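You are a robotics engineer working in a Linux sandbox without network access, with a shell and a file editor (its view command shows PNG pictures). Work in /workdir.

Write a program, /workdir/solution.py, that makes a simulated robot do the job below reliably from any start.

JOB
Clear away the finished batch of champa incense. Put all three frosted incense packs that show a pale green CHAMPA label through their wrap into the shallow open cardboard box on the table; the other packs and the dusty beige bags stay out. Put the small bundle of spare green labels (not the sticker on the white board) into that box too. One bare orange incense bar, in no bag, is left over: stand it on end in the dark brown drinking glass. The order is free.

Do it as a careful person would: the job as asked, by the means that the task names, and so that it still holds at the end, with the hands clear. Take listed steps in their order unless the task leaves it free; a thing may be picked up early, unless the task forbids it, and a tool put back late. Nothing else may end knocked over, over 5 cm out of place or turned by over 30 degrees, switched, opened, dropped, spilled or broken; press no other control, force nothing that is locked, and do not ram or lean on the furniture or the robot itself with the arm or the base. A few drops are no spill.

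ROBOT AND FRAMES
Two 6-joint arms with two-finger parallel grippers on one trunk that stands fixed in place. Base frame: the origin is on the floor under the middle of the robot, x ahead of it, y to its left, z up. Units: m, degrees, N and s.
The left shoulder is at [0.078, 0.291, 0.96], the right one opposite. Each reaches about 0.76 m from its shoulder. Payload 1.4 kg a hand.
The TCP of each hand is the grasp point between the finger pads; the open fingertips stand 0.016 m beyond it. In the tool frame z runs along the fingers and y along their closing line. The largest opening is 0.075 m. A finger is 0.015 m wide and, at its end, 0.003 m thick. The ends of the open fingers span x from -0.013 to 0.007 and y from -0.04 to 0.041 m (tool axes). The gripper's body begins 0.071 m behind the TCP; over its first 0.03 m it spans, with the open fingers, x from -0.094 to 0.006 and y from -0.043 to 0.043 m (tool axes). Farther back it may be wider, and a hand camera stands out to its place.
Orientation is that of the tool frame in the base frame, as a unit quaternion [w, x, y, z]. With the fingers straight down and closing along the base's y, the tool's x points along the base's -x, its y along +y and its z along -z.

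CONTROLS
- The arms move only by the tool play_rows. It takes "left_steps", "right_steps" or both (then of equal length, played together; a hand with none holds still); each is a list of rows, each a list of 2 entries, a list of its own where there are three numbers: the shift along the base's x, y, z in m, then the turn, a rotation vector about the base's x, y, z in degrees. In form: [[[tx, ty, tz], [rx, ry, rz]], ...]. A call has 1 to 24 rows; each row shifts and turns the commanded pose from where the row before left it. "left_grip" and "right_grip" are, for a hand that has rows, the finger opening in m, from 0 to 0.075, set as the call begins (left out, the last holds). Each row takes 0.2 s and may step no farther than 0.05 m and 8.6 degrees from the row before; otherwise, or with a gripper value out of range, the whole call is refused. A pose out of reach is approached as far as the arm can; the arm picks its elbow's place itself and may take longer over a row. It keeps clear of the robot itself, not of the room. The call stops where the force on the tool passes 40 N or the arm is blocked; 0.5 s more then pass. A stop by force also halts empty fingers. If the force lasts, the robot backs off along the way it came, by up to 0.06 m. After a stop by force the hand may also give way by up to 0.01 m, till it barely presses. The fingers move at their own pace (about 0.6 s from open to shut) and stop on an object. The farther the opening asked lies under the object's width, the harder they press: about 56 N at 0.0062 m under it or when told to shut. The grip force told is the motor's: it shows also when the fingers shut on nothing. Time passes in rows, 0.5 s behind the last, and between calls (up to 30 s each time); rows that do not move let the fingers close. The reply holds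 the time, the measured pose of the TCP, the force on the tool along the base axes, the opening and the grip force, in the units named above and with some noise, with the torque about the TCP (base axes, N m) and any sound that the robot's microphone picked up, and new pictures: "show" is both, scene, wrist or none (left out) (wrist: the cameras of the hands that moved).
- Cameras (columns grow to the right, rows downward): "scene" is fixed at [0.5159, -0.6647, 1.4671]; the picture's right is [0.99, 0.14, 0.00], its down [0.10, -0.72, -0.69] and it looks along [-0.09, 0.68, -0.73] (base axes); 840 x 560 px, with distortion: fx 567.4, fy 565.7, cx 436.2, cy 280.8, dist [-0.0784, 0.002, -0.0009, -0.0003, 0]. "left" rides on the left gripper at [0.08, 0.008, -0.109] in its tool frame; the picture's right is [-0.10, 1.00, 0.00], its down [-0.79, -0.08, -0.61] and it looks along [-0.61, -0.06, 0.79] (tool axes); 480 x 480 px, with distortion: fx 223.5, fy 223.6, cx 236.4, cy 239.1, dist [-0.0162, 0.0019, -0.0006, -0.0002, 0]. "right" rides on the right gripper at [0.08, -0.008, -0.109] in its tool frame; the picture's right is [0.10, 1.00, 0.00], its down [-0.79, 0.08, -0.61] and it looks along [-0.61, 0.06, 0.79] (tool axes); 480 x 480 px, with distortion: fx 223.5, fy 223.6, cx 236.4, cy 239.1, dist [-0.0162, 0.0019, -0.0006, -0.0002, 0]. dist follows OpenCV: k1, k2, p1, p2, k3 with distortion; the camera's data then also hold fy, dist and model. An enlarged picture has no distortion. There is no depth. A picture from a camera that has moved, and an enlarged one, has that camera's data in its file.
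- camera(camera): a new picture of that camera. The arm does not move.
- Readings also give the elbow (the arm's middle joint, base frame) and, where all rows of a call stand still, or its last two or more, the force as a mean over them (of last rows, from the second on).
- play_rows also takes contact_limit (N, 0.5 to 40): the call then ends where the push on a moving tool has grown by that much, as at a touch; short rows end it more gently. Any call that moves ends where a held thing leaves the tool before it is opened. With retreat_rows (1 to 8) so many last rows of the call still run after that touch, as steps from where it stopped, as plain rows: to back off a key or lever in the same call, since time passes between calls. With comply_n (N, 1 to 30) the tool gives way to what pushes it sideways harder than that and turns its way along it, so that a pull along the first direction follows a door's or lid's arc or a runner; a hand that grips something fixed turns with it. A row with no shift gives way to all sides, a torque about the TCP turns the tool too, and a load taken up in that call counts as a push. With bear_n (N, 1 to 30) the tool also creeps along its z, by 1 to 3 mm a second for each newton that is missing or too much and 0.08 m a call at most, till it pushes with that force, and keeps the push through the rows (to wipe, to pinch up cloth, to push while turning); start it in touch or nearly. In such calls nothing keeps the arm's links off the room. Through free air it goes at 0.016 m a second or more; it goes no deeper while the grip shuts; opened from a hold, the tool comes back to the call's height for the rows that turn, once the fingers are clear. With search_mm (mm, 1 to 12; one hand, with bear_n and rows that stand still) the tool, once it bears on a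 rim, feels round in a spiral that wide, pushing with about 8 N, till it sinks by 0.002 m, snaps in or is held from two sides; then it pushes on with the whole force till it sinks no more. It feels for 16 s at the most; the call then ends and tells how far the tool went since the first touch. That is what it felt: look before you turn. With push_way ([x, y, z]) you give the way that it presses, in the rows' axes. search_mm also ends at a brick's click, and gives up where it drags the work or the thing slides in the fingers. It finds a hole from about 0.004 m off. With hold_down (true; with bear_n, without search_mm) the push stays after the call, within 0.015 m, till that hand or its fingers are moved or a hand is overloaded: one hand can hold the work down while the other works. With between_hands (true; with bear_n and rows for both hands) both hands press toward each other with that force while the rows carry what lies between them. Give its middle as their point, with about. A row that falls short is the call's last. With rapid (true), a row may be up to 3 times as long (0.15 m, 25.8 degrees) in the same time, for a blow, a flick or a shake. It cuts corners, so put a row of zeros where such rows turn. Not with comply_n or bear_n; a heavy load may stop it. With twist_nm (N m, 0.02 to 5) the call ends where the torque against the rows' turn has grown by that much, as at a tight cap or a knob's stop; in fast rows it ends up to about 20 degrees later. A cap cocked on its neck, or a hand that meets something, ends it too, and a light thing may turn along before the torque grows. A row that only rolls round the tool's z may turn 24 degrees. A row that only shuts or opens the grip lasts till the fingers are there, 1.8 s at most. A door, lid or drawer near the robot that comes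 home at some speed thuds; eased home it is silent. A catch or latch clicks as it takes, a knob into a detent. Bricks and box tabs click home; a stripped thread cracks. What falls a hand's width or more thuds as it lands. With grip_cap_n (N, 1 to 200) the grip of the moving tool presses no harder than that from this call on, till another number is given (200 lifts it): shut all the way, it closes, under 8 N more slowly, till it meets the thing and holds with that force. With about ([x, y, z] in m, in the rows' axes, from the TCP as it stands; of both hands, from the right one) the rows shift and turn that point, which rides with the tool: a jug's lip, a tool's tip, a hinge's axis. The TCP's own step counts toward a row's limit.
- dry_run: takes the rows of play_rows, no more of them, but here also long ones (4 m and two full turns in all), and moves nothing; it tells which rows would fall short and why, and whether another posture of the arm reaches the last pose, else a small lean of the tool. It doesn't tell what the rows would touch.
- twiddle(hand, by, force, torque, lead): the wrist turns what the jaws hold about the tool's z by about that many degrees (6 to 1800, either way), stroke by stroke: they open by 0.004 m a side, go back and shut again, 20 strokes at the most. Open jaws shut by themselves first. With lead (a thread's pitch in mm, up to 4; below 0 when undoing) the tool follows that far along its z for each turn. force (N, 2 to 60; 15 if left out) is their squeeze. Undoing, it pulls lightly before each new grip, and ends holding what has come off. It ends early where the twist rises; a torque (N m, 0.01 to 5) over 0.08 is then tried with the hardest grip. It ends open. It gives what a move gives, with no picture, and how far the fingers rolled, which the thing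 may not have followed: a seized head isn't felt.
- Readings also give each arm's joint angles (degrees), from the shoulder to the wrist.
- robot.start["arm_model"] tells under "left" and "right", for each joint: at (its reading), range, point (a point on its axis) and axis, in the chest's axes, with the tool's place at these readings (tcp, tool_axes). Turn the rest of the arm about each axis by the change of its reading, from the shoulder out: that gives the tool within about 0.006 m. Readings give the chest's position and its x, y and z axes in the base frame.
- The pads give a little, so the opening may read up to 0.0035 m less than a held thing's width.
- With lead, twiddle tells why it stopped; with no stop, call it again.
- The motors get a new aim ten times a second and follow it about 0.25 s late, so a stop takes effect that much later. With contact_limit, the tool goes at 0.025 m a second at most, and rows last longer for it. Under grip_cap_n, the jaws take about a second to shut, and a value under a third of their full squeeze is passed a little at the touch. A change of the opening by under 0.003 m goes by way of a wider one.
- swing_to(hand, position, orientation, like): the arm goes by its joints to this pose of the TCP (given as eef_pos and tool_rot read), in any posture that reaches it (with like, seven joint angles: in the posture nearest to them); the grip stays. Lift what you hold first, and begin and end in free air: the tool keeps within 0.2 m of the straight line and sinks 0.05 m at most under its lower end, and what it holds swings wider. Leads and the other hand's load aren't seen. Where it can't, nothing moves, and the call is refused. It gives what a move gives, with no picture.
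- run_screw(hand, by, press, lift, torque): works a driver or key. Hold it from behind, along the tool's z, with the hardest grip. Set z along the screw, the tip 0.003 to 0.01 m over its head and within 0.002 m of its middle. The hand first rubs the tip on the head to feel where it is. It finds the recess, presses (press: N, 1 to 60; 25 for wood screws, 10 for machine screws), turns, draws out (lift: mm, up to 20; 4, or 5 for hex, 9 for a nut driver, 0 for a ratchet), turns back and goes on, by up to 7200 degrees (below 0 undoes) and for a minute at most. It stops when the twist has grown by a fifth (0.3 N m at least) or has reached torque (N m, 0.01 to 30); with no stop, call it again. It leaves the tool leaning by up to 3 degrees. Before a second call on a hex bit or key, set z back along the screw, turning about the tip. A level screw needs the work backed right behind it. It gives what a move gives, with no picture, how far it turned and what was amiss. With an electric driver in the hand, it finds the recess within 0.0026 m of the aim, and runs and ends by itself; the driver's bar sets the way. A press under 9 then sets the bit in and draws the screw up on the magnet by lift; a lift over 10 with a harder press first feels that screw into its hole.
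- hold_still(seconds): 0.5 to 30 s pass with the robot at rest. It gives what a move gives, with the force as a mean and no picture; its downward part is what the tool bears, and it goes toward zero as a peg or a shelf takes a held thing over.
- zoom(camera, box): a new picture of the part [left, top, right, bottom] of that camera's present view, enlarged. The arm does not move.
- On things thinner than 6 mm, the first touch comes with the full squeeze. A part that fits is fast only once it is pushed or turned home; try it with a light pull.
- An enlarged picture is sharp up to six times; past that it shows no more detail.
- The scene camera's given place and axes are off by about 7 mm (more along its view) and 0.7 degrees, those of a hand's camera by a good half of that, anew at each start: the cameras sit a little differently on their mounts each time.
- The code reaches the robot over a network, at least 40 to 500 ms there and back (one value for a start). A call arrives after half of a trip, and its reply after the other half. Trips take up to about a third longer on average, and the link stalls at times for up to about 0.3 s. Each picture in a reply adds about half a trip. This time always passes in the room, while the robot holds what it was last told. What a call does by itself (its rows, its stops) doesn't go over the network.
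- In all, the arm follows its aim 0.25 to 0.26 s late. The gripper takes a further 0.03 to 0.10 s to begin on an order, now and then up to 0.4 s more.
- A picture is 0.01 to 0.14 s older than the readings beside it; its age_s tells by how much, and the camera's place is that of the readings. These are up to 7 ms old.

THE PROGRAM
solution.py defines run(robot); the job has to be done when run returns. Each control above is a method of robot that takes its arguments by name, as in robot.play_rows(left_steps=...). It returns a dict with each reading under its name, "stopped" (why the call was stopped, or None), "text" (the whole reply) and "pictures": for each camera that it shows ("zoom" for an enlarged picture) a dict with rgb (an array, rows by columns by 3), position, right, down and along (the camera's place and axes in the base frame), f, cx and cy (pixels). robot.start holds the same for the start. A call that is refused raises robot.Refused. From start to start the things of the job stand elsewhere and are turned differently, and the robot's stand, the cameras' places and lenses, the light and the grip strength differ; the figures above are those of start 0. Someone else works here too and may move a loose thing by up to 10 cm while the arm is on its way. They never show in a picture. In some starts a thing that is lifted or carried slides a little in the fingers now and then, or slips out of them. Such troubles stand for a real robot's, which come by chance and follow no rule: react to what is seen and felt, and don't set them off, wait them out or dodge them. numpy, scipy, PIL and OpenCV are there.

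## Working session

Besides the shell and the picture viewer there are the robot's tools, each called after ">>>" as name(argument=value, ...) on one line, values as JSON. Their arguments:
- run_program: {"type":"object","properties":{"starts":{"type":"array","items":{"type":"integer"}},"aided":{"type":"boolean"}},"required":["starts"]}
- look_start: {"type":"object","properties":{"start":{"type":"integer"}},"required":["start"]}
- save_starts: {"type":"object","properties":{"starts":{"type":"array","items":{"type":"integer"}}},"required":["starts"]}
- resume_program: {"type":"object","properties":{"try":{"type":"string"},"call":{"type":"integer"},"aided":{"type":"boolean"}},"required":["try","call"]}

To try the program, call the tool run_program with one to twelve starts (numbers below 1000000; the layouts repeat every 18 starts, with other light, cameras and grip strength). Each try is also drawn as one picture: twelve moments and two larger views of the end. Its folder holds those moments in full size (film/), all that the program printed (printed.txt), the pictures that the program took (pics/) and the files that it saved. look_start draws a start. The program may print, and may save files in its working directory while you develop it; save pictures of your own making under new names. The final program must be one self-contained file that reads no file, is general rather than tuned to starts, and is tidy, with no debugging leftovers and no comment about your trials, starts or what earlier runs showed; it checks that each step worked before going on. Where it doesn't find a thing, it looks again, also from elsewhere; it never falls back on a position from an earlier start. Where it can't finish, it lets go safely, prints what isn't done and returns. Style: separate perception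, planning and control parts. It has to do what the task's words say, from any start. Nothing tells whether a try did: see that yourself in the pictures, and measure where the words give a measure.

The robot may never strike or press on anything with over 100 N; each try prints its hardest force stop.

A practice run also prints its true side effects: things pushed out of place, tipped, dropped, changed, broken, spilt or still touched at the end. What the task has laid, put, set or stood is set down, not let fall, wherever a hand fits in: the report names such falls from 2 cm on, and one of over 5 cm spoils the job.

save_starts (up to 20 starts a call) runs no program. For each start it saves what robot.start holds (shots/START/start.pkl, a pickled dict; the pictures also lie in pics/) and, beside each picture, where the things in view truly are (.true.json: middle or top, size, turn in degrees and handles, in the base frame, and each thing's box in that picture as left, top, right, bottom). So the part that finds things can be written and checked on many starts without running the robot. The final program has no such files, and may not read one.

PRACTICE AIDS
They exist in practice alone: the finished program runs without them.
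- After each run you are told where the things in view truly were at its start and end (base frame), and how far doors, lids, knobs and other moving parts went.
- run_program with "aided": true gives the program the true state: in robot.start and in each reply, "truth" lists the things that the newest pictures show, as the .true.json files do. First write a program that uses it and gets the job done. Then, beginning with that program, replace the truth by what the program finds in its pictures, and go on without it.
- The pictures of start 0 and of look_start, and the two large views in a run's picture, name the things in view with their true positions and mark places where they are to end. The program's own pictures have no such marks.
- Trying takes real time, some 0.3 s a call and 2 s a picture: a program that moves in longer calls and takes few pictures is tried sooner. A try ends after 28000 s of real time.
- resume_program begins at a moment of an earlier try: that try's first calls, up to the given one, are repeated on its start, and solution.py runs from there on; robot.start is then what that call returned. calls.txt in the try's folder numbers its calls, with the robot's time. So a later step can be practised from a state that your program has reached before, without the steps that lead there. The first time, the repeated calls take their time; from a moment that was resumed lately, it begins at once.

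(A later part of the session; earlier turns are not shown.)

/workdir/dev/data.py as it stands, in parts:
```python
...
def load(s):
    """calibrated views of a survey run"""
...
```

```bash
cd /workdir; cat src/40_planning.py
```

```text
# ======================================================================================
# Planning: clearances, grasps, goals and routes
# ======================================================================================

@dataclass(frozen=True)
class Action:
    """A push, or a carry to the thing's goal ("put") or to a handier place ("shift").

    Poses are (position, axes).  `grasp` is the tool's pose in the frame of the thing, whose
    origin is the middle of its underside; `goal` is that frame's pose at the end.
    """
    kind: str
    thing: Thing
    hand: str
    grasp: tuple
    width: float                             # of the thing between the fingers
    opening: float
    goal: tuple
    cost: float
    hover: float                             # how high over the thing the hand comes and leaves


JOINT_LIMITS = np.array([(-100, 110), (-50, 105), (36, 155), (-82, 83), (20, 160), (-112, 112)]).T * DEG
JOINT_COMFORT = np.array([(-70, 80), (-30, 85), (52, 130), (-68, 72), (45, 135), (-90, 90)]).T * DEG
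POSTS = ((0.0, 0.0, 0.06), (0.06, 0.3, 0.07), (0.06, -0.3, 0.07))      # the trunk and the arms' feet
HOVER = {"table": 0.07, "box": 0.10, "glass": 0.175}                   # heights of the straight moves
RELEASE_SLACK = 0.005
PUSH_OPENING = 0.008
WORST_COST = 20.0


def compose(outer, inner):
    """A pose given in the frame of another one, in the base frame."""
    return outer[0] + (outer[1] @ inner[0][..., None])[..., 0], outer[1] @ inner[1]


def raised(pose, height):
    return pose[0] + np.asarray(height)[..., None] * UP, pose[1]


def pick_out(poses, index):
    return poses[0][index], poses[1][index]


def table_of(*values):
    """Every combination of the values, as one array for each."""
    return np.array(list(itertools.product(*values)), float).T


def outline(size):
    """Points round and along the underside of a block, in its own frame."""
    along = np.linspace(-0.5, 0.5, int(size[0] / 0.02) + 2) * size[0]
    return np.array([(x, y, 0.0) for x in along for y in (-size[1] / 2, 0, size[1] / 2)])


def hand_shape():
    """Spheres on a shut hand: x, y, z, radius, and the side of the finger that each rides on."""
    spheres = []
    for side, z in itertools.product((-1, 1), (0.016, 0.008, 0.0, -0.01, -0.02, -0.03, -0.04, -0.048, -0.055)):
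        low, high, thickness = (np.interp(-z, -FINGER_SECTIONS[:, 0], FINGER_SECTIONS[:, k]) for k in (1, 2, 3))
        for x in np.linspace(low, high, int((high - low) / 0.03) + 2):
            spheres += [(x, side * y, z, 0.0, side) for y in ((0.0, thickness) if z >= 0 else (thickness,))]
    spheres += [(x, y, -0.085, 0.012, 0) for x in (-0.086, -0.058, -0.03, -0.002) for y in (-0.04, 0, 0.04)]
    spheres += [(-0.044, 0, -0.12, 0.035, 0), (-0.044, 0, -0.166, 0.07, 0), (-0.044, 0, -0.24, 0.055, 0),
                (0.03, 0, -0.122, 0.014, 0), (0.058, 0, -0.122, 0.014, 0), (*HAND_CAMERA, 0.024, 0)]
    return np.array(spheres)


HAND_SHAPE = hand_shape()


def hand_points(pose, opening):
    local = HAND_SHAPE[:, :3] + np.asarray(opening)[..., None, None] / 2 * HAND_SHAPE[:, 4:] * [0, 1, 0]
    return pose[0][..., None, :] + local @ np.swapaxes(pose[1], -1, -2)


def held_points(action):
    """The outline of a held thing in the tool frame."""
    return (outline(action.thing.size) - action.grasp[0]) @ action.grasp[1]


def joint_cost(joints):
    """Nothing in comfort, one for each joint at its limit, and no end beyond it or out of reach."""
    strain = np.maximum(((joints[..., None, :] - JOINT_COMFORT) / (JOINT_LIMITS - JOINT_COMFORT)).max(-2), 0)
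    return np.where((strain <= 1).all(-1), (strain ** 2).sum(-1), np.inf)


class Room:
    """The things on the table as layers: each a raster of distances, a height and a wanted gap."""

    GRID = Grid.over((-0.08, 0.9, -0.6, 0.6), 0.002)
    FLAT, CLUTTER, BOWLS, BOX, GLASS, POSTS, EDGE, BOXED, TABLE, STAND = range(10)
    WANTED = np.array([0.007, 0.007, 0.025, 0.025, 0.045, 0.03, 0.008, 0.02, 0.025, 0.043], np.float32)
    COSTLY = np.array([0.001, 0.001, 0.014, 0.013, 0.025, 0.015, 0.002, 0.008, 0.011, 0.032], np.float32)
    MOST = np.array([5, 4] + [np.inf] * 4 + [4] + [np.inf] * 3, np.float32)
    TAPE_REACH = 0.014                       # bits of clear, sticky tape hang on the table's edge

    def __init__(self, scene, without=None, picking=False):
        places = self.GRID.places()
        flat = [thing for thing in scene.loose if thing is not without]
        flat += scene.boxed if picking else []

        def nearest(things):
            return np.min([thing.outside(places) for thing in things if thing] + [np.ones(self.GRID.shape)], 0)

        def top(things, least):
            return max([thing.top for thing in things if thing] + [TABLE_Z + least])

        taken = scene.clutter.taken_at(places)
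        clutter = (ndimage.distance_transform_edt(~taken) - ndimage.distance_transform_edt(taken)) * self.GRID.step
        filled = all(thing.kind != "bar" for thing in scene.loose)
        posts = np.min([np.linalg.norm(places - post[:2], axis=-1) - post[2] for post in POSTS], 0)
        layers = [(nearest(flat), top(flat, 0.014)), (clutter, TABLE_Z + 0.022),
                  (nearest(scene.bowls), top(scene.bowls, 0) + 0.002),
                  (np.abs(nearest([scene.box]) + BOX_WALL / 2) - BOX_WALL / 2, top([scene.box], 0)),
                  (nearest([scene.glass]) - 0.012 * filled, top([scene.glass], 0.175 * filled)),
                  (posts, SHOULDER[2] + 0.04),
                  (np.abs(places[..., 0] - scene.edge) - self.TAPE_REACH, TABLE_Z + 0.012),
                  (nearest(scene.boxed), top(scene.boxed, 0)), (-np.ones(self.GRID.shape), TABLE_Z),
                  (np.maximum(places[..., 0] - STAND_EDGE, np.abs(places[..., 1]) - STAND_SIDE), STAND_TOP)]
        self.distances = np.dstack([distance for distance, _ in layers]).astype(np.float32)
        self.tops = np.array([height for _, height in layers], np.float32)

    def gaps(self, points):
        """The distance of each point from each layer."""
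        cells = np.clip(np.rint(self.GRID.cell(points)).astype(int), 0, np.array(self.GRID.shape) - 1)
        beside = self.distances[cells[..., 0], cells[..., 1]]
        above = points[..., 2:].astype(np.float32) - self.tops
        return np.where((beside > 0) & (above > 0), np.hypot(beside, above), np.maximum(beside, above))

    def price(self, gaps):
        """The cost of the least gaps to the layers: nothing where wanted, one where costly."""
        lack = np.maximum(self.WANTED - gaps, 0) / (self.WANTED - self.COSTLY)
        return np.minimum(lack ** 3, self.MOST).sum(-1)

    def hand_gaps(self, pose, opening, touching):
        """A hand's least gaps.

        If `touching`, its fingers may meet the table and what is boxed; that also makes its height
        so sure that less room will do above a bowl than beside it.
        """
        points, radii = hand_points(pose, opening), HAND_SHAPE[:, 3:4].astype(np.float32)
        gaps = self.gaps(points) - radii
        if touching:
            gaps[..., HAND_SHAPE[:, 4] != 0, self.BOXED:self.STAND] = 1
            above = (points - radii)[..., 2] - self.tops[self.BOWLS]
            gaps[..., self.BOWLS] = np.maximum(gaps[..., self.BOWLS], 2.5 * above)
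        return gaps.min(-2)


def finger_poses(places, heading, pitch, roll=0.0):
    """Tool poses whose fingertips stand on the table at the places of a thing's frame."""
    axes = tool_axes(heading, pitch, roll)
    tips = np.array([(x, 0, z) for z, *ends, _ in FINGER_SECTIONS[:2] for x in ends])
    position = at_height(places, 0) - axes @ [-0.002, 0, 0.009]
    position[:, 2] = -(axes[:, 2] @ tips.T).min(1)
    return position, axes


@dataclass(frozen=True)
class Grasps:
    """Ways to pinch a thing: the tool's poses in its frame, the widths pinched, and their costs."""
    poses: tuple
    widths: np.ndarray
    costs: np.ndarray

    # For each kind the distances from its middle with their costs, and degrees of (skew, side lean).
    OFFSETS = {"pack": {0.0: 0.0, 0.012: 0.1, 0.024: 0.4, 0.034: 1.0}, "bundle": {0.0: 0.0, 0.007: 0.5},
               "bar": {0.0: 0.0, 0.03: 0.05, 0.058: 0.1, 0.064: 0.3, 0.07: 1.0}}
    SLANTS = {"pack": ((0, 7),), "bundle": ((9, 0), (18, 0)), "bar": ((0, 11), (0, 20))}

    @classmethod
    def of(cls, thing, plain=False):
        offsets = cls.OFFSETS[thing.kind]
        slants = [(0, 0)] + [(s * a, s * b) for a, b in cls.SLANTS[thing.kind] for s in (-1, 1) if not plain]
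        offset, quarter, pitch, slant = table_of(
            sorted({*offsets, *(-o for o in offsets)}), range(0, 4, 1 if thing.kind == "bundle" else 2),
            np.arange(-21, 52, 3 if thing.kind == "bundle" and not plain else 6), range(len(slants)))
        skew, roll = np.array(slants)[slant.astype(int)].T * DEG
        heading = quarter * np.pi / 2
        costs = np.array([offsets[abs(o)] for o in offset]) + (pitch / 55) ** 2 + (skew / 0.3) ** 2 + np.abs(roll)
        widths = np.where(quarter % 2, *thing.size[:2]) + 0.016 * np.abs(skew)
        return cls(finger_poses(offset[:, None] * unit(heading), heading + skew, pitch * DEG, roll), widths, costs)

    def some(self, index):
        return Grasps(pick_out(self.poses, index), self.widths[index], self.costs[index])


def level_poses(places, headings, foot):
    return at_height(places, foot), turn(headings[:, None] * UP)


def outlines(poses, size):
    return poses[0][:, None] + outline(size) @ np.swapaxes(poses[1], -1, -2)


def box_goals(scene, room, thing):
    """Poses in the box and their costs: clear of the walls, and beside the others if it can be."""
    box, long = scene.box, thing.kind == "pack"
    along, across, angle = table_of(np.linspace(-1, 1, 3) * (0.014 if long else 0.06),
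                                    np.linspace(-1, 1, 7) * 0.046, np.arange(0, 360, 10 if long else 15) * DEG)
    poses = level_poses(box.centre + np.c_[along, across] @ box.axes, box.heading + angle, BOX_FLOOR)
    points = outlines(poses, thing.size)
    walls = np.where(np.arange(len(room.tops)) == room.BOX, -box.outside(points).max(1, keepdims=True) - BOX_WALL, 1)
    lane = 0.046 if len(scene.boxed) < 2 else 0.0
    cost = room.price(walls) + long * (np.abs(wrap(angle, np.pi)) + 12 * np.abs(np.abs(across) - lane))
    crowded = np.zeros(len(cost))
    for other in scene.boxed + [other for other in scene.loose if other is not thing]:
        gap = other.outside(points).min(1)
        crowded = np.maximum(crowded, np.clip((0.012 - gap) / 0.012, 0, 1))
        poses[0][:, 2] = np.maximum(poses[0][:, 2], (gap < 0.002) * other.top)
    cost += 0.8 * crowded + 20 * (poses[0][:, 2] - BOX_FLOOR)
    keep = np.argsort(cost)[:300]
    return pick_out(poses, keep), cost[keep]


def glass_goals(scene, bar):
    """Poses of the bar on end in the glass, better where the hand does not hide it."""
    heading, end, lean = table_of(np.arange(0, 360, 8) * DEG, (-1, 1), np.array([-4, 0, 4, 8]) * DEG)
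    ahead = at_height(unit(heading), 0)
    up = np.cos(lean)[:, None] * UP + np.sin(lean)[:, None] * ahead
    back = np.sin(lean)[:, None] * UP - np.cos(lean)[:, None] * ahead
    length = end[:, None] * up
    foot = at_height(scene.glass.centre, GLASS_FLOOR) - 0.04 * lean[:, None] * ahead
    middle = foot + bar.size[0] / 2 * up - bar.size[2] / 2 * back
    sight = scene.viewpoint[:2] - scene.glass.centre
    behind = np.clip(-unit(heading) @ sight / np.linalg.norm(sight) - 0.5, 0, 0.35) / 0.35
    return (middle, np.stack([length, np.cross(back, length), back], -1)), (lean / 0.14) ** 2 + behind


def rests_safely(scene, centres, ends):
    """Whether a thing with these middles and outlines is well on the table and off the robot."""
    return (centres[..., 0] > scene.edge + 0.035) & (ends[..., 0].min(-1) > STAND_EDGE + 0.015)


def table_goals(scene, room, thing, count=360):
    """Free places on the table, in the scene camera's sight, where a thing may be laid down."""
    random = np.random.default_rng(0)
    places = random.uniform((scene.edge + 0.04, -0.35), (0.62, 0.36), (12000, 2))
    poses = level_poses(places, random.uniform(0, 2 * np.pi, len(places)), TABLE_Z)
    points = outlines(poses, thing.size)
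    gaps = room.gaps(points).min(1) - 0.014
    gaps[:, room.BOXED:] = 1
    cost = room.price(gaps)
    free = (cost < 1.5) & rests_safely(scene, places, points) & (scene.box.outside(places) > 0)
    keep = np.flatnonzero(free)[:count]
    return pick_out(poses, keep), cost[keep] + 2 * scene.out_of_sight(points[keep, ::4]).mean(1)


class Planner:
    """Chooses the next action.

    `offsets` tell for each arm how its joints differ from their readings, and `setbacks` are the
    hands and tool poses at which something has gone wrong.
    """

    ORDER = {"bar": 0.0, "pack": 2.5, "bundle": 6.0}
    DETOUR, SETBACK = 1.2, 1.0
    # For each kind the ways of a push from its length, how far it may go, and the tool's skews and side leans.
    PUSHES = {"pack": ((0, 180), (0.08, 0.1, 0.12, 0.14), range(0, 360, 90), (0,)),
              "bundle": (range(0, 360, 30), (0.04, 0.07), range(0, 360, 15), (-30, -15, 0, 15, 30))}

    def __init__(self, scene, offsets, setbacks):
        self.scene, self.offsets, self.setbacks = scene, offsets, setbacks

    def next_action(self):
        options = [action for thing in self.scene.loose for action in self._options(thing)
                   if action.cost < WORST_COST]
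        return min(options, default=None, key=lambda action: action.cost + self._rank(action.thing))

    def new_goal(self, action, kinds):
        """Where to go with a thing that is already held: the best goal for these kinds of carry."""
        room = Room(self.scene, action.thing)
        held = Grasps(pick_out(action.grasp, None), np.array([action.width]), np.zeros(1))
        for kind in kinds:
            goals, cost, hover = (self._final_goals if kind == "put" else self._table_goals)(room, action.thing)
            cost = cost + self._laying(room, action.hand, goals, held, hover)[:, 0]
            if (cost < WORST_COST).any():
                return replace(action, kind=kind, goal=pick_out(goals, cost.argmin()), cost=cost.min())
        return None

    def lookout(self, place):
        """A hand and its pose for looking down on a place of the table."""
        room = Room(self.scene)
        z, short, heading, pitch = table_of((0.96, 1.0), (0.0, 0.05, 0.1, 0.2), np.arange(-90, 91, 15) * DEG,
                                            np.arange(-10, 31, 10) * DEG)
        poses = (at_height(place - (short + 0.2 * np.tan(pitch))[:, None] * unit(heading), z),
                 tool_axes(heading, pitch))
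        costs = np.array([self._standing(room, hand, poses, MAX_OPENING, 0.0) for hand in HANDS])
        costs += 10 * short + 5 * (z - 0.96) + pitch ** 2 + 0.1 * heading ** 2
        hand, best = np.unravel_index(costs.argmin(), costs.shape)
        return HANDS[hand], pick_out(poses, best)

    def _rank(self, thing):
        """What was dropped may lie on other things and goes first; once it has been missed, it goes last."""
        if thing.fallen:
            return 10.0 if self.scene.misses else -4.0
        return self.ORDER[thing.kind]

    def _options(self, thing):
        room, plain = Room(self.scene, thing), Grasps.of(thing, plain=True)
        around = Room(self.scene, thing, picking=True) if thing.foot > TABLE_Z else room
        picks = {hand: self._good_picks(around, hand, thing) for hand in HANDS}

        def carries(kind, goals, goal_costs, hover):
            for hand, (grasps, openings) in picks.items():
                costs = self._laying(room, hand, goals, grasps, hover) + goal_costs[:, None]
                if np.isfinite(costs).any():
                    goal, grasp = np.unravel_index(costs.argmin(), costs.shape)
                    yield Action(kind, thing, hand, pick_out(grasps.poses, grasp), float(grasps.widths[grasp]),
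                                 float(openings[grasp]), pick_out(goals, goal), float(costs.min()),
                                 self._hover(thing))

        goals, goal_costs, hover = self._final_goals(room, thing)
        options = list(carries("put", goals, goal_costs, hover))
        puts = {hand: (self._laying(room, hand, goals, plain, hover) + goal_costs[:, None]).min(0) for hand in HANDS}
        least = min(costs.min() for costs in puts.values())
        if any(action.cost < least + self.DETOUR for action in options):
            return options
        spots, spot_costs, hover = self._table_goals(room, thing)
        onward = np.min([(self._laying(room, hand, spots, replace(plain, costs=puts[hand]), hover)).min(1)
                         for hand in HANDS], 0)
        options += carries("shift", spots, spot_costs + onward + self.DETOUR, hover)
        if thing.kind in self.PUSHES and thing.foot == TABLE_Z:
            options += self._pushes(room, thing, least + 2 * self.DETOUR)
        return options

    def _hover(self, thing):
        return HOVER["box" if self.scene.box.outside(thing.spine()).min() < 0 else "table"]

    def _final_goals(self, room, thing):
        if thing.kind == "bar":
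            return (*glass_goals(self.scene, thing), HOVER["glass"])
        return (*box_goals(self.scene, room, thing), HOVER["box"])

    def _table_goals(self, room, thing):
        return (*table_goals(self.scene, room, thing), HOVER["table"])

    def _standing(self, room, hand, poses, opening, hover):
        """The cost of coming straight down into each of the tool poses."""
        cost = np.maximum(*(joint_cost(arm_joints(hand, *raised(poses, height)) - self.offsets[hand])
                            for height in (0.0, hover)))
        for position, axes in (pose for which, pose in self.setbacks if which == hand):
            apart = ((poses[0] - position) ** 2).sum(-1) / 0.04 ** 2 + ((poses[1] - axes) ** 2).sum((-1, -2)) / 0.5
            cost = cost + self.SETBACK * np.exp(-apart)
        opening = np.broadcast_to(opening, cost.shape)
        reached = np.argwhere(np.isfinite(cost))
        for first in range(0, len(reached), 1000):
            some = tuple(reached[first:first + 1000].T)
            cost[some] += room.price(room.hand_gaps(pick_out(poses, some), opening[some], touching=True))
        return cost

    def _picking(self, room, hand, thing, grasps):
        """For each grasp its cost where the thing lies, and the opening to come down with."""
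        poses = compose(thing.frame, grasps.poses)
        openings = np.minimum(grasps.widths + 2 * np.array([[0.016], [0.011], [0.008], [0.005]]), MAX_OPENING)
        costs = np.array([self._standing(room, hand, poses, opening, self._hover(thing)) for opening in openings])
        upper_tip = (openings + grasps.widths) / 2 * poses[1][:, 2, 1]
        costs += grasps.costs + (0.01 / (openings - grasps.widths)) ** 3 + (upper_tip / 0.005) ** 2
        return costs.min(0), openings[costs.argmin(0), np.arange(len(grasps.widths))]

    def _good_picks(self, room, hand, thing):
        """The grasps worth a closer look, with their openings."""
        grasps = Grasps.of(thing)
        costs, openings = self._picking(room, hand, thing, grasps)
        good = np.argsort(costs)[:min(250, (costs < min(costs.min() + 2.5, WORST_COST)).sum())]
        return replace(grasps, costs=costs).some(good), openings[good]

    def _laying(self, room, hand, goals, grasps, hover):
        """The cost of each goal (rows) with each grasp (columns)."""
        poses = compose(pick_out(goals, np.s_[:, None]), grasps.poses)
        return self._standing(room, hand, poses, grasps.widths + 2 * RELEASE_SLACK, hover) + grasps.costs

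    def _pushes(self, room, thing, onward):
        """Ways to slide a thing out of a tight place, with the fingertips on the table behind it."""
        whole, plain = Room(self.scene), Grasps.of(thing, plain=True)
        ways, distances, skews, rolls = self.PUSHES[thing.kind]
        touching = sum(other is not thing and other.outside(thing.spine()).min() < thing.size[1] / 2 + 0.012
                       for other in self.scene.loose)
        gap, skew, pitch, roll = table_of((0.018, 0.026), skews, range(0, 56, 5), rolls)
        awkward = (pitch / 55) ** 2 + (roll / 30) ** 2 + (wrap(skew, 90) / 60) ** 2 + (skew % 180 == 90) * 0.5
        options = []
        for way, distance in itertools.product(np.array(ways) * DEG, distances):
            ahead = unit(thing.heading + way)
            moved = replace(thing, centre=thing.centre + distance * ahead)
            if not rests_safely(self.scene, moved.centre, moved.corners()):
                continue
            swept = level_poses(thing.centre + np.outer((0.6, 1), distance * ahead), np.full(2, thing.heading), TABLE_Z)
            lane = room.gaps(outlines(swept, (thing.size[0], thing.size[1] - 0.026))).min((0, 1))
            lane[room.EDGE:] = 1
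            later = min(self._picking(room, hand, moved, plain)[0].min() for hand in HANDS)
            shared = onward + room.price(lane) + later + 3 * distance - 0.5 * touching + wrap(way, np.pi / 2) ** 2
            behind = np.abs(unit(way)) @ thing.size[:2] / 2 + gap
            fingers = finger_poses(np.outer(-behind, unit(way)), way + skew * DEG, pitch * DEG, roll * DEG)
            start = compose(thing.frame, fingers)
            travel = (distance + gap - 0.004)[:, None] * at_height(ahead, 0)
            for hand in HANDS if shared < WORST_COST else ():
                cost = shared + awkward + np.max([self._standing(
                    whole if share == 0 else room, hand, (start[0] + share * travel, start[1]), PUSH_OPENING,
                    HOVER["table"]) for share in (0, 0.33, 0.67, 1)], 0)
                best = cost.argmin()
                end = replace(thing, centre=thing.centre + travel[best, :2])
                options.append(Action("push", thing, hand, pick_out(fingers, best), 0.0, PUSH_OPENING,
                                      end.frame, float(cost[best]), HOVER["table"]))
        return options


def straight(hand, first, second, count=12):
    """The joint angles along a straight line from one tool pose to another."""
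    shares = np.linspace(0, 1, count + 1)[:, None]
    return arm_joints(hand, first[0] + shares * (second[0] - first[0]),
                      turn(shares * turn_between(first[1], second[1])) @ first[1])


def find_route(room, hand, start, goal, offsets, opening, held=None):
    """A short path of joint angles that keeps the hand, and what it holds, well clear of things."""
    random = np.random.default_rng(0)
    shares = np.linspace(0, 1, 40)[:, None]
    bezier = np.hstack([(1 - shares) ** 3, 3 * shares * (1 - shares) ** 2, 3 * shares ** 2 * (1 - shares), shares ** 3])
    margin = 0.018 * np.minimum(1, 8 * np.minimum(shares, 1 - shares))
    best = between(start, goal, 4)
    for spread in (16 * DEG, 10 * DEG, 5 * DEG, 3 * DEG):
        noise = random.normal(0, spread, (80, 4, 6)) * random.random((80, 1, 1))
        noise += random.normal(0, spread, (80, 4, 1)) * [0, -1, 0, 1, 0, 0]
        noise[0] = noise[:, 0] = noise[:, 3] = 0
        paths = bezier @ (best + noise)
        position, axes = arm_pose(hand, paths)
        gaps = room.hand_gaps((position, axes), opening, touching=False)
        if held is not None:
            load = room.gaps(position[..., None, :] + held @ np.swapaxes(axes, -1, -2)).min(-2)
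            load[..., room.STAND] += 0.025
            gaps = np.minimum(gaps, load)
        gaps[..., :room.BOWLS] -= 0.012
        risk = room.price(gaps - margin) + np.minimum(joint_cost(paths - offsets), 20)
        length = np.linalg.norm(np.diff(paths, axis=1), axis=-1).sum(1)
        best = best + noise[np.argmin(4 * risk.mean(1) + 0.5 * risk.max(1) + 0.5 * length)]
    return bezier @ best
```

```bash
cd /workdir; cat src/10_geometry.py; sed -n 132,140p runs/017_start149/calls.txt | cut -c1-600; ls runs/017_start149 runs/017_start149/pics | head -40
```

```text
# ======================================================================================
# Geometry: the robot's build and the sizes of the things
# ======================================================================================

DEG = np.pi / 180
UP = np.array([0.0, 0.0, 1.0])
HANDS = ("left", "right")
CAMERAS = ("scene",) + HANDS
SIDE = {"left": 1, "right": -1}

TABLE_Z = 0.75
STAND_EDGE, STAND_SIDE, STAND_TOP = 0.15, 0.44, 0.85     # the beam that the arms stand on
WORK_AREA = (0.14, 0.86, -0.50, 0.44)        # x0, x1, y0, y1: what the arms can get at

MAX_OPENING = 0.075
LEAST_GRIP = 0.007                           # fingers that read less hold nothing
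FINGER_TIP = 0.016                           # how far the fingertips stand beyond the TCP
# A finger's cross-sections in the tool frame: z, x from, x to, thickness.
FINGER_SECTIONS = np.array([(0.016, -0.006, 0.004, 0.002), (0.0, -0.013, 0.006, 0.006),
                            (-0.02, -0.032, 0.007, 0.012), (-0.04, -0.06, 0.007, 0.019),
                            (-0.055, -0.094, 0.007, 0.024), (-0.075, -0.094, 0.007, 0.024)])
HAND_CAMERA = np.array([0.088, 0.0, -0.119])
SHOULDER = np.array([0.06, 0.3, 0.96])       # the left arm's first axis; the right is opposite
SHOULDER_OFFSET = 0.02
UPPER_ARM = 0.264
FOREARM = (0.245, 0.06)
WRIST_LINK = 0.074
WRIST_IN_TOOL = np.array([-0.044, 0.0, -0.1662])


def unit(angle):
    """The level unit vector(s) at this heading."""
    return np.stack([np.cos(angle), np.sin(angle)], -1)


def at_height(places, z):
    places = np.asarray(places, float)[..., :2]
    return np.concatenate([places, np.broadcast_to(z, places.shape[:-1])[..., None]], -1)


def wrap(angle, period=2 * np.pi):
    return (angle + period / 2) % period - period / 2


def turn(vector):
    """Rotation matrix of a rotation vector."""
    return Rotation.from_rotvec(vector).as_matrix()


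def turn_between(first, second):
    """The rotation vector, in base axes, that takes one orientation to another."""
    return Rotation.from_matrix(second @ first.T).as_rotvec()


def tool_axes(heading, pitch=0.0, roll=0.0):
    """A tool that points down with its camera behind it, leaning ahead and then to the left."""
    angles = np.stack(np.broadcast_arrays(heading, -np.asarray(pitch, float), roll), -1)
    matrices = Rotation.from_euler("ZYX", angles.reshape(-1, 3)).as_matrix()
    return (matrices * [-1, 1, -1]).reshape(angles.shape[:-1] + (3, 3))


def read_pose(reply, hand):
    w, x, y, z = reply[hand + "_tool_rot"]
    return np.array(reply[hand + "_eef_pos"], float), Rotation.from_quat([x, y, z, w]).as_matrix()


def between(first, second, count):
    return np.linspace(np.asarray(first, float), np.asarray(second, float), count)


def dot(first, second):
    return (first * second).sum(-1)


def arm_joints(hand, position, axes):
    """The six joint angles for the tool pose(s), elbow up; NaN where out of reach."""
    side, x, z = SIDE[hand], axes[..., 0], axes[..., 2]
    wrist = position + axes @ WRIST_IN_TOOL - SHOULDER * [1, side, 1]
    swing = np.arctan2(wrist[..., 1], wrist[..., 0])
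    out, across = at_height(unit(swing), 0), at_height(unit(swing + np.pi / 2), 0)
    slope = np.arctan2(z[..., 2], dot(z, out))
    far = dot(wrist, out) - WRIST_LINK * np.cos(slope) - SHOULDER_OFFSET
    high = wrist[..., 2] - WRIST_LINK * np.sin(slope)
    span = np.hypot(far, high)
    with np.errstate(invalid="ignore"):
        upper = np.arctan2(high, far) + np.arccos(
            (UPPER_ARM ** 2 + span ** 2 - np.hypot(*FOREARM) ** 2) / (2 * UPPER_ARM * span))
    fore = (np.arctan2(high - UPPER_ARM * np.sin(upper), far - UPPER_ARM * np.cos(upper))
            - np.arctan2(*FOREARM[::-1]))
    under = np.sin(slope)[..., None] * out - np.cos(slope)[..., None] * UP
    roll = np.arctan2(dot(np.cross(under, x), z), dot(under, x))
    yaw = np.arcsin(np.clip(dot(z, across), -1, 1))
    return np.stack([-side * swing, np.pi / 2 - upper, upper - fore, wrap(fore - slope),
                     np.pi / 2 + side * yaw, -side * roll], -1)


def arm_pose(hand, joints):
    """The tool's position and axes at the joint angles."""
    side = SIDE[hand]
    swing, lift, bend, pitch, yaw, roll = np.moveaxis(np.asarray(joints)[..., None], -2, 0)
    out, across = (at_height(unit(a - side * swing[..., 0]), 0) for a in (0, np.pi / 2))

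    def sloping(angle):
        return np.cos(angle) * out + np.sin(angle) * UP

    fore = np.pi / 2 - lift - bend
    link, under = sloping(fore - pitch), sloping(fore - pitch - np.pi / 2)
    wrist = (SHOULDER * [1, side, 1] + SHOULDER_OFFSET * out + UPPER_ARM * sloping(np.pi / 2 - lift)
             + FOREARM[0] * sloping(fore) + FOREARM[1] * sloping(fore + np.pi / 2) + WRIST_LINK * link)
    z = np.sin(yaw) * link - side * np.cos(yaw) * across
    sideways = np.sin(yaw) * across + side * np.cos(yaw) * link
    x = np.cos(roll) * under - side * np.sin(roll) * sideways
    y = np.cos(roll) * sideways + side * np.sin(roll) * under
    axes = np.stack([x, y, z], -1)
    return wrist - axes @ WRIST_IN_TOOL, axes


def finger_rings(opening, side):
    """The corners of one finger's cross-sections in the tool frame."""
    inner = side * opening / 2
    return np.array([[(a, inner, z), (b, inner, z), (b, inner + side * t, z), (a, inner + side * t, z)]
                     for z, a, b, t in FINGER_SECTIONS])


def arm_spheres(reply, hand):
    """Spheres (x, y, z, radius) that enclose an arm and its hand as they now stand."""
    position, axes = read_pose(reply, hand)
    shoulder = SHOULDER * [1, SIDE[hand], 1]
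    elbow = np.array(reply[hand + "_elbow"])
    reach = reply[hand + "_grip_width"] / 2
    in_tool = [(-0.044, 0, -0.24, 0.07), (-0.044, 0, -0.166, 0.1), (-0.044, 0, -0.1, 0.078),
               (0.03, 0, -0.122, 0.026), (0.06, 0, -0.122, 0.026), (*HAND_CAMERA, 0.032)]
    for side in (-1, 1):
        in_tool += [(-0.002, side * (reach + 0.003), 0.004, 0.016),
                    (-0.013, side * (reach + 0.006), -0.02, 0.026),
                    (-0.016, side * (reach + 0.011), -0.052, 0.032),
                    (-0.066, side * (reach + 0.011), -0.062, 0.036)]
    spheres = np.array(in_tool)
    spheres[:, :3] = position + spheres[:, :3] @ axes.T
    links = np.vstack([between(shoulder, elbow, 6), between(elbow, spheres[0, :3], 7)])
    return np.vstack([spheres, np.c_[links, np.full(len(links), 0.075)]])


132 338.7 s play_rows
133 341.3 s play_rows
134 342.6 s play_rows
135 343.9 s play_rows
136 345.1 s play_rows
137 346.6 s play_rows
138 349.0 s play_rows
139 351.1 s play_rows
140 352.3 s play_rows
runs/017_start149:
calls.txt
film
film.png
log.pkl
pics
printed.txt
solution.py
trace.txt

runs/017_start149/pics:
000_left.json
000_left.png
000_right.json
000_right.png
000_scene.json
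000_scene.png
001_left.json
001_left.png
001_right.json
001_right.png
002_left.json
002_left.png
002_right.json
002_right.png
003_scene.json
003_scene.png
004_zoom.json
004_zoom.png
006_zoom.json
006_zoom.png
007_zoom.json
007_zoom.png
008_zoom.json
008_zoom.png
009_left.json
009_left.png
009_scene.json
009_scene.png
010_left.json
```

```bash
cd /workdir/dev; cat log.py | head -80; cat > t50.py <<'E'
import pickle
L=pickle.load(open('../runs/017_start149/log.pkl','rb'))
print(type(L),len(L))
for k in range(131,141):
    e=L[k]
    print(k, type(e), (e.keys() if isinstance(e,dict) else [type(x) for x in e]))
    break
E
python t50.py
```

```text
import pickle as _pk, time as _tm, traceback as _tb, sys as _sys
np.set_printoptions(precision=0, suppress=True, linewidth=200)
_F = open('trace.txt', 'w')
def _say(*a): print(*a, file=_F, flush=True)
def _lean(r): return {**r, 'pictures': {c: {k: v for k, v in p.items() if k != 'rgb'} for c, p in r.get('pictures', {}).items()}}
class _Rec:
    def __init__(s, r):
        s.r = r; s.start = r.start; s.Refused = r.Refused; s.n = 0; s.f = open('log.pkl', 'wb'); _pk.dump(('start', {}, _lean(r.start)), s.f); s.t0 = _tm.time(); s.truth = r.start.get('truth'); s.last = r.start
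    def __getattr__(s, name):
        def call(**k):
            t = _tm.time(); rep = getattr(s.r, name)(**k); s.n += 1; _pk.dump((name, k, _lean(rep)), s.f); s.f.flush()
            if name == 'play_rows':
                s.last = rep; h = 'left' if 'left_steps' in k else 'right'
                _say(f'   #{s.n} {h} rows {len(k[h+"_steps"])} wall {_tm.time()-t:.0f}/{_tm.time()-s.t0:.0f} t {rep["clock"]} p', np.array(rep[h+'_eef_pos'])*1000, 'F', np.array(rep[h+'_force']), 'w', rep[h+'_grip_width'], (rep['stopped'] or '')[:90], 'SHORT' if any('out of reach' in x for x in rep) else '')
            return rep
        return call
def _th(t): return 'None' if t is None else f'{t.kind} {t.centre*1000} {np.degrees(t.heading):.0f} s{t.score:.2f}' + (f' z{t.foot*1000:.0f} tilt {np.degrees(t.tilt):.0f}' if t.foot != TABLE_Z else '') + ' F' * t.fallen
def _spy(owner, name, show):
    f = getattr(owner, name) if owner else globals()[name]
    def g(*a, **k):
        r = f(*a, **k); _say(name, show(r, *a)); return r
    setattr(owner, name, g) if owner else globals().__setitem__(name, g)
def _act(a):
    if a is None: return 'None'
    p, R = compose(a.thing.frame, a.grasp); q, S = compose(a.goal, a.grasp)
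    return f"==== {a.kind} {_th(a.thing)} {a.hand} pitch {np.degrees(np.arcsin(-R[2,0])):.0f} at {p*1000} open {a.opening*1000:.0f} to {q*1000} cost {a.cost:.1f}"
_spy(Planner, 'next_action', lambda r, *a: _act(r))
_spy(Planner, 'new_goal', lambda r, *a: _act(r))
_spy(Eyes, 'survey', lambda r, e, *a: ' | '.join(map(_th, e.scene.things())))
_spy(Eyes, 'calibrate', lambda r, e, *a: f'edge {e.scene.edge:.3f} ' + str([np.degrees(e.errors[h]).round(1).tolist() for h in HANDS]))
_loc = Registration.locate
def _locate(s, sc, v):
    e = v.error; r = _loc(s, sc, v); _say(f'locate n {r} shift {(arm_pose(v.camera, v.joints+v.error)[0]-arm_pose(v.camera, v.joints+e)[0])*1000} own {np.degrees(v.error-e).round(1).tolist()}'); return r
Registration.locate = _locate
_spy(None, 'find_fallen', lambda r, v, *a: f'{v.camera} {_th(r)}')
_spy(Eyes, 'confirm', lambda r, e, t, c, w, u: _th(r) + ' | wrist: ' + _th(refit(c, t, 0.03)) + f' like {likeness(t.view, c, t, 0.006):.2f} {likeness(t.view, w, t):.2f}')
_spy(Planner, 'lookout', lambda r, p, pl: f'{pl*1000} {r[0]} {r[1][0]*1000}')
_spy(Job, 'note', lambda r, j, t: f'!!!! {t}')
_spy(Eyes, 'find_holders', lambda r, e, vs: f'{_th(e.scene.box)} {_th(e.scene.glass)}')
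_spy(Body, 'touch_down', lambda r, b, h, p, *a: f'height {r*1000:.1f} off {(b.pose(h)[0]-p[0])*1000}')
_spy(None, 'find_bar_foot', lambda r, v, f, t: f'{r[0]*1000} s{r[1]:.2f} expected foot {f*1000} top {t*1000}')
_spy(None, 'bar_in_glass', lambda r, *a: f'{r:.2f}')
_spy(None, 'covers_box_floor', lambda r, *a: r)
_run, _work = run, Job.work
def _w(job):
    try: _work(job)
    except Exception: _say(_tb.format_exc()); raise
Job.work = _w
def run(robot): _run(_Rec(robot))
<class 'tuple'> 3Traceback (most recent call last):
  File "/workdir/dev/t50.py", line 5, in <module>
    e=L[k]
      ~^^^
IndexError: tuple index out of range
```

```bash
cd /workdir; grep -n "next_action\|note\|touch_down" runs/017_start129/trace.txt | cut -c1-200; echo; grep -n "next_action\|note" runs/017_start126/trace.txt | cut -c1-200; echo;  grep -n "next_action\|note" runs/017_start131/trace.txt | cut -c1-200; echo;  grep -n "next_action\|note" runs/017_start133/trace.txt | cut -c1-200;  echo;  grep -n "next_action\|note" runs/017_start151/trace.txt | cut -c1-200
```

```text
7:next_action ==== shift bar [502.  65.] 4 s0.88 left pitch 15 at [498.  64. 766.] open 46 to [414.  20. 766.] cost 3.1
15:touch_down height -2.2 off [ 2. -1. -2.]
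23:touch_down height -2.9 off [-1.  2. -3.]
29:next_action ==== put bar [412.  21.] -38 s0.88 right pitch -9 at [358.  64. 767.] open 46 to [673. -46. 908.] cost 1.8
38:touch_down height 5.8 off [ 0. -1.  6.]
49:touch_down height 8.4 off [7. 1. 8.]
58:next_action ==== push pack [484. 204.] -5 s0.82 left pitch 20 at [588. 194. 766.] open 8 to [435. 209. 766.] cost 2.2
67:touch_down height -1.8 off [-1. -3. -2.]
73:next_action ==== shift pack [478. 166.] -5 s0.93 left pitch 3 at [476. 167. 766.] open 72 to [412.  35. 766.] cost 1.4
82:touch_down height -3.8 off [ 1. -2. -4.]
90:touch_down height -3.8 off [ 1. -2. -4.]
96:next_action ==== put pack [413.  32.] -56 s0.91 right pitch 3 at [415.  30. 766.] open 72 to [ 402. -236.  770.] cost 0.2
105:touch_down height 4.8 off [0. 6. 5.]
114:touch_down height 5.2 off [-3. -2.  5.]
122:next_action ==== shift pack [342. 221.] -6 s0.88 left pitch -3 at [340. 221. 766.] open 69 to [418.  33. 766.] cost 1.4
130:touch_down height -3.2 off [-1. -1. -3.]
139:touch_down height -2.5 off [-0. -7. -3.]
146:next_action ==== put pack [415.  31.] 38 s0.93 right pitch 9 at [413.  29. 766.] open 69 to [ 402. -174.  770.] cost 0.2
155:touch_down height 5.7 off [-1.  0.  6.]
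164:touch_down height 4.4 off [-1.  1.  4.]
172:next_action ==== shift pack [471. 245.] -5 s0.77 left pitch 3 at [469. 245. 766.] open 65 to [412.  35. 766.] cost 2.4
180:touch_down height -3.0 off [ 2. -1. -3.]
189:touch_down height -3.9 off [-0.  9. -4.]
196:next_action ==== put pack [411.  42.] -53 s0.75 right pitch 3 at [413.  40. 766.] open 75 to [ 403. -205.  784.] cost 1.1
205:touch_down height 4.5 off [-1. -1.  5.]
215:touch_down height 9.1 off [ 4. -3.  9.]
223:next_action ==== push bundle [651. 189.] 71 s0.94 left pitch 40 at [678. 180. 765.] open 8 to [598. 207. 765.] cost 5.4
233:touch_down height 3.2 off [4. 0. 3.]
239:next_action ==== put bundle [586. 212.] 67 s0.92 left pitch 33 at [582. 207. 766.] open 69 to [ 347. -167.  798.] cost 2.1
248:touch_down height 0.8 off [ 1. -4.  1.]
257:touch_down height -9.7 off [  0.  -4. -10.]

7:next_action ==== put pack [349.  79.] -6 s0.92 right pitch 3 at [346.  80. 766.] open 72 to [ 427. -231.  770.] cost 0.2
20:note !!!! it has slipped from the fingers
26:next_action ==== put pack [396. -30.] 9 s0.92 F right pitch 3 at [427. -25. 766.] open 50 to [ 374. -190.  770.] cost 3.3
51:next_action ==== shift bar [458.  19.] 0 s0.90 left pitch 9 at [455.  19. 766.] open 46 to [405.  20. 766.] cost 3.0
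74:next_action ==== put bar [404.  18.] -38 s0.89 right pitch -9 at [350.  60. 767.] open 46 to [601. -48. 908.] cost 1.8
101:next_action ==== push pack [462. 188.] -7 s0.78 left pitch 20 at [565. 175. 766.] open 8 to [452. 189. 766.] cost 3.2
115:next_action ==== shift pack [366. 203.] -6 s0.79 left pitch 3 at [364. 204. 766.] open 75 to [406.  67. 766.] cost 2.1
139:next_action ==== put pack [407.  62.] -35 s0.78 right pitch -21 at [416.  56. 767.] open 75 to [ 420. -254.  771.] cost 0.9
164:next_action ==== put pack [473. 146.] -7 s0.92 left pitch 39 at [442. 149. 765.] open 69 to [ 404. -177.  783.] cost 2.6
189:next_action ==== put bundle [673. 135.] -71 s0.86 left pitch 42 at [659. 131. 765.] open 61 to [ 372. -210.  797.] cost 4.4
195:note !!!! it is not where it was seen
200:next_action ==== put bundle [616. 150.] -75 s0.83 left pitch 36 at [603. 145. 765.] open 75 to [ 377. -150.  797.] cost 2.8

7:next_action ==== shift bar [466.  25.] 0 s0.88 right pitch 15 at [404.  25. 766.] open 36 to [339.  94. 766.] cost 3.4
32:next_action ==== put bar [338. 150.] 89 s0.84 left pitch -9 at [339. 219. 767.] open 36 to [644. -59. 908.] cost 2.0
58:next_action ==== push pack [481. 156.] -6 s0.85 left pitch 25 at [593. 144. 766.] open 8 to [432. 162. 766.] cost 2.2
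72:next_action ==== put pack [476. 119.] -6 s0.94 left pitch 33 at [445. 122. 766.] open 72 to [ 431. -124.  770.] cost 1.1
98:next_action ==== shift pack [342. 178.] -5 s0.89 left pitch 3 at [340. 178. 766.] open 69 to [353.  88. 766.] cost 1.5
120:next_action ==== put pack [348.  91.] 87 s0.92 right pitch 9 at [347.  88. 766.] open 56 to [ 500. -160.  770.] cost 0.6
146:next_action ==== put pack [462. 207.] -9 s0.80 left pitch 39 at [443. 210. 765.] open 65 to [ 464. -129.  783.] cost 2.2
170:next_action ==== push bundle [683. 142.] 67 s0.80 left pitch 35 at [713. 169. 764.] open 8 to [647. 118. 764.] cost 9.5
186:next_action ==== put bundle [633. 103.] 60 s0.80 left pitch 36 at [627. 106. 765.] open 75 to [ 428. -102.  797.] cost 1.8

7:next_action ==== put bar [307.  38.] -89 s0.88 right pitch 3 at [306. 105. 766.] open 46 to [ 625. -102.  907.] cost 2.4
33:next_action ==== push pack [435. 150.] -6 s0.70 left pitch 15 at [540. 138. 766.] open 8 to [387. 155. 766.] cost 2.1
48:next_action ==== put pack [300. 164.] -6 s0.80 right pitch -9 at [313. 163. 767.] open 69 to [ 366. -229.  771.] cost 0.8
73:next_action ==== put pack [430. 109.] -3 s0.81 right pitch 27 at [400. 110. 766.] open 72 to [ 414. -179.  770.] cost 1.2
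97:next_action ==== put pack [424. 190.] -6 s0.59 left pitch 39 at [405. 192. 765.] open 75 to [ 384. -202.  783.] cost 2.1
124:next_action ==== push bundle [608. 139.] 67 s0.47 left pitch 40 at [653. 145. 765.] open 8 to [562. 133. 765.] cost 4.6
138:next_action ==== put bundle [561. 128.] 83 s0.55 left pitch 30 at [554. 128. 766.] open 75 to [ 344. -181.  798.] cost 1.7

7:next_action ==== put bar [304.  38.] -89 s0.88 right pitch 3 at [303. 105. 766.] open 46 to [ 624. -113.  907.] cost 2.3
34:next_action ==== push pack [436. 153.] -6 s0.81 left pitch 15 at [541. 142. 766.] open 8 to [387. 158. 766.] cost 2.1
49:next_action ==== put pack [296. 169.] -6 s0.75 right pitch -9 at [308. 168. 767.] open 69 to [ 357. -240.  771.] cost 0.8
75:next_action ==== put pack [430. 116.] -6 s0.92 right pitch 27 at [400. 119. 766.] open 72 to [ 405. -191.  770.] cost 1.2
100:next_action ==== put pack [425. 195.] -8 s0.78 left pitch 39 at [406. 198. 765.] open 75 to [ 379. -211.  783.] cost 2.2
125:next_action ==== push bundle [610. 138.] 67 s0.94 left pitch 40 at [655. 144. 765.] open 8 to [564. 132. 765.] cost 4.7
140:next_action ==== put bundle [561. 131.] 79 s0.92 left pitch 30 at [555. 132. 766.] open 70 to [ 338. -190.  798.] cost 1.9
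```

```bash
cd /workdir/dev; cat > t50.py <<'E'
import pickle, numpy as np
f=open('../runs/017_start149/log.pkl','rb'); L=[]
while True:
    try: L.append(pickle.load(f))
    except EOFError: break
for k in list(range(133,141))+[148,149,158,159]:
    n,a,r=L[k]
    print(k,n, np.round(np.sum([x[0] for x in a['left_steps']],0)*1000), a.get('contact_limit'), r['left_eef_pos'], r['left_joint angles'], r['left_force'])
    if k in(137,139): print(r['text'])
E
python t50.py
```

```text
133 play_rows [  7.   4. -41.] None [0.7288, 0.1572, 0.812] [12.1, 72.4, 0.0, 41.7, 17.3, 101.8, 49.9] [0.8, -0.4, 1.2]
134 play_rows [11.  2.  0.] None [0.7383, 0.1598, 0.8106] [11.7, 77.6, 0.0, 31.5, 22.4, 101.6, 49.8] [-16.5, 3.2, 1.4]
135 play_rows [ -1.   6. -53.] 9 [0.7427, 0.1632, 0.8103] [11.2, 79.1, 0.0, 28.9, 22.9, 100.6, 49.8] [4.9, -1.7, -1.0]
136 play_rows [ -5.   9. -64.] 15 [0.7397, 0.1654, 0.8099] [10.9, 78.9, 0.0, 28.7, 24.3, 100.3, 49.8] [-10.4, 2.6, 0.5]
137 play_rows [ -2.   7. -64.] 22 [0.7399, 0.1701, 0.7914] [10.3, 84.3, 0.0, 20.9, 28.1, 99.2, 49.8] [2.6, -0.7, 0.0]
clock: 346.6
left_eef_pos: [0.7399, 0.1701, 0.7914]
left_tool_rot: [0.378, -0.339, 0.851, -0.134]
left_force: [2.6, -0.7, 0.0]
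left_wrist_torque: [-0.02, 0.0, -0.01]
left_grip_width: 0.0082
left_grasp_force: 0.0
left_joint angles: [10.3, 84.3, 0.0, 20.9, 28.1, 99.2, 49.8]
left_elbow: [0.3359, 0.2473, 0.9849]
right_eef_pos: [0.2506, -0.444, 1.0018]
right_tool_rot: [0.141, -0.022, 0.989, -0.021]
right_force: [-0.1, -0.5, -0.5]
right_wrist_torque: [0.01, 0.01, 0.03]
right_grip_width: 0.0455
right_grasp_force: 0.1
right_joint angles: [-36.1, -12.9, 0.0, 110.4, 68.0, 82.2, -37.6]
right_elbow: [0.0262, -0.2772, 1.2183]
left joints allow a turn about the tool's z of: [0.0, -60.0]
chest position: [0.0, 0.0001, 0.9601]
chest axes: [[1.0, 0.0, 0.0], [0.0, 1.0, 0.0], [0.0, 0.0, 1.0]]
stops so far: 1, the hardest at 40 N
stopped in row 3 (left hand): the force on the tool passed its limit at 40 N (the readings are from after the stop); the commanded pose is now the measured one
138 play_rows [ -2.   2. -45.] 22 [0.7447, 0.1696, 0.7761] [10.2, 84.3, 0.0, 25.6, 21.6, 99.1, 49.7] [-4.6, 0.2, 6.5]
139 play_rows [-66. -60.  29.] None [0.6789, 0.1118, 0.7766] [17.5, 64.8, 0.0, 65.0, 3.1, 104.3, 54.8] [12.1, -3.5, -0.4]
clock: 351.1
left_eef_pos: [0.6789, 0.1118, 0.7766]
left_tool_rot: [0.387, -0.338, 0.846, -0.142]
left_force: [12.1, -3.5, -0.4]
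left_wrist_torque: [0.04, 0.1, -0.07]
left_grip_width: 0.0081
left_grasp_force: 0.1
left_joint angles: [17.5, 64.8, 0.0, 65.0, 3.1, 104.3, 54.8]
left_elbow: [0.3081, 0.2203, 1.0739]
right_eef_pos: [0.2506, -0.444, 1.0018]
right_tool_rot: [0.141, -0.022, 0.989, -0.021]
right_force: [0.2, 0.8, 0.2]
right_wrist_torque: [-0.04, -0.01, 0.0]
right_grip_width: 0.0455
right_grasp_force: 0.0
right_joint angles: [-36.1, -12.9, 0.0, 110.4, 68.0, 82.2, -37.6]
right_elbow: [0.0262, -0.2772, 1.2183]
left joints allow a turn about the tool's z of: [170.0, -60.0]
chest position: [-0.0001, 0.0001, 0.9601]
chest axes: [[1.0, 0.0, 0.0001], [0.0, 1.0, 0.0], [-0.0001, 0.0, 1.0]]
stops so far: 1, the hardest at 40 N
140 play_rows [ 8. -0. 83.] None [0.679, 0.1131, 0.8468] [17.3, 58.2, 0.0, 60.5, 15.1, 104.2, 54.8] [-0.7, -0.2, -2.2]
148 play_rows [ -1.   2. -35.] 22 [0.7406, 0.1678, 0.7753] [11.1, 83.2, 0.0, 27.6, 22.1, 102.5, 53.2] [7.6, -1.7, 4.1]
149 play_rows [-63. -56.  28.] None [0.6825, 0.1149, 0.7883] [17.7, 63.7, 0.0, 65.0, 3.9, 107.1, 58.4] [10.8, -2.9, -0.7]
158 play_rows [ -3.  -6. -56.] 22 [0.7249, 0.1464, 0.7761] [16.5, 78.0, 0.0, 39.1, 11.7, 99.9, -17.2] [2.9, -1.6, -0.5]
159 play_rows [-73. -46.  -1.] None [0.6574, 0.1032, 0.7759] [23.0, 63.0, 0.0, 69.9, -3.1, 105.0, -12.5] [6.2, -1.8, -1.4]
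```

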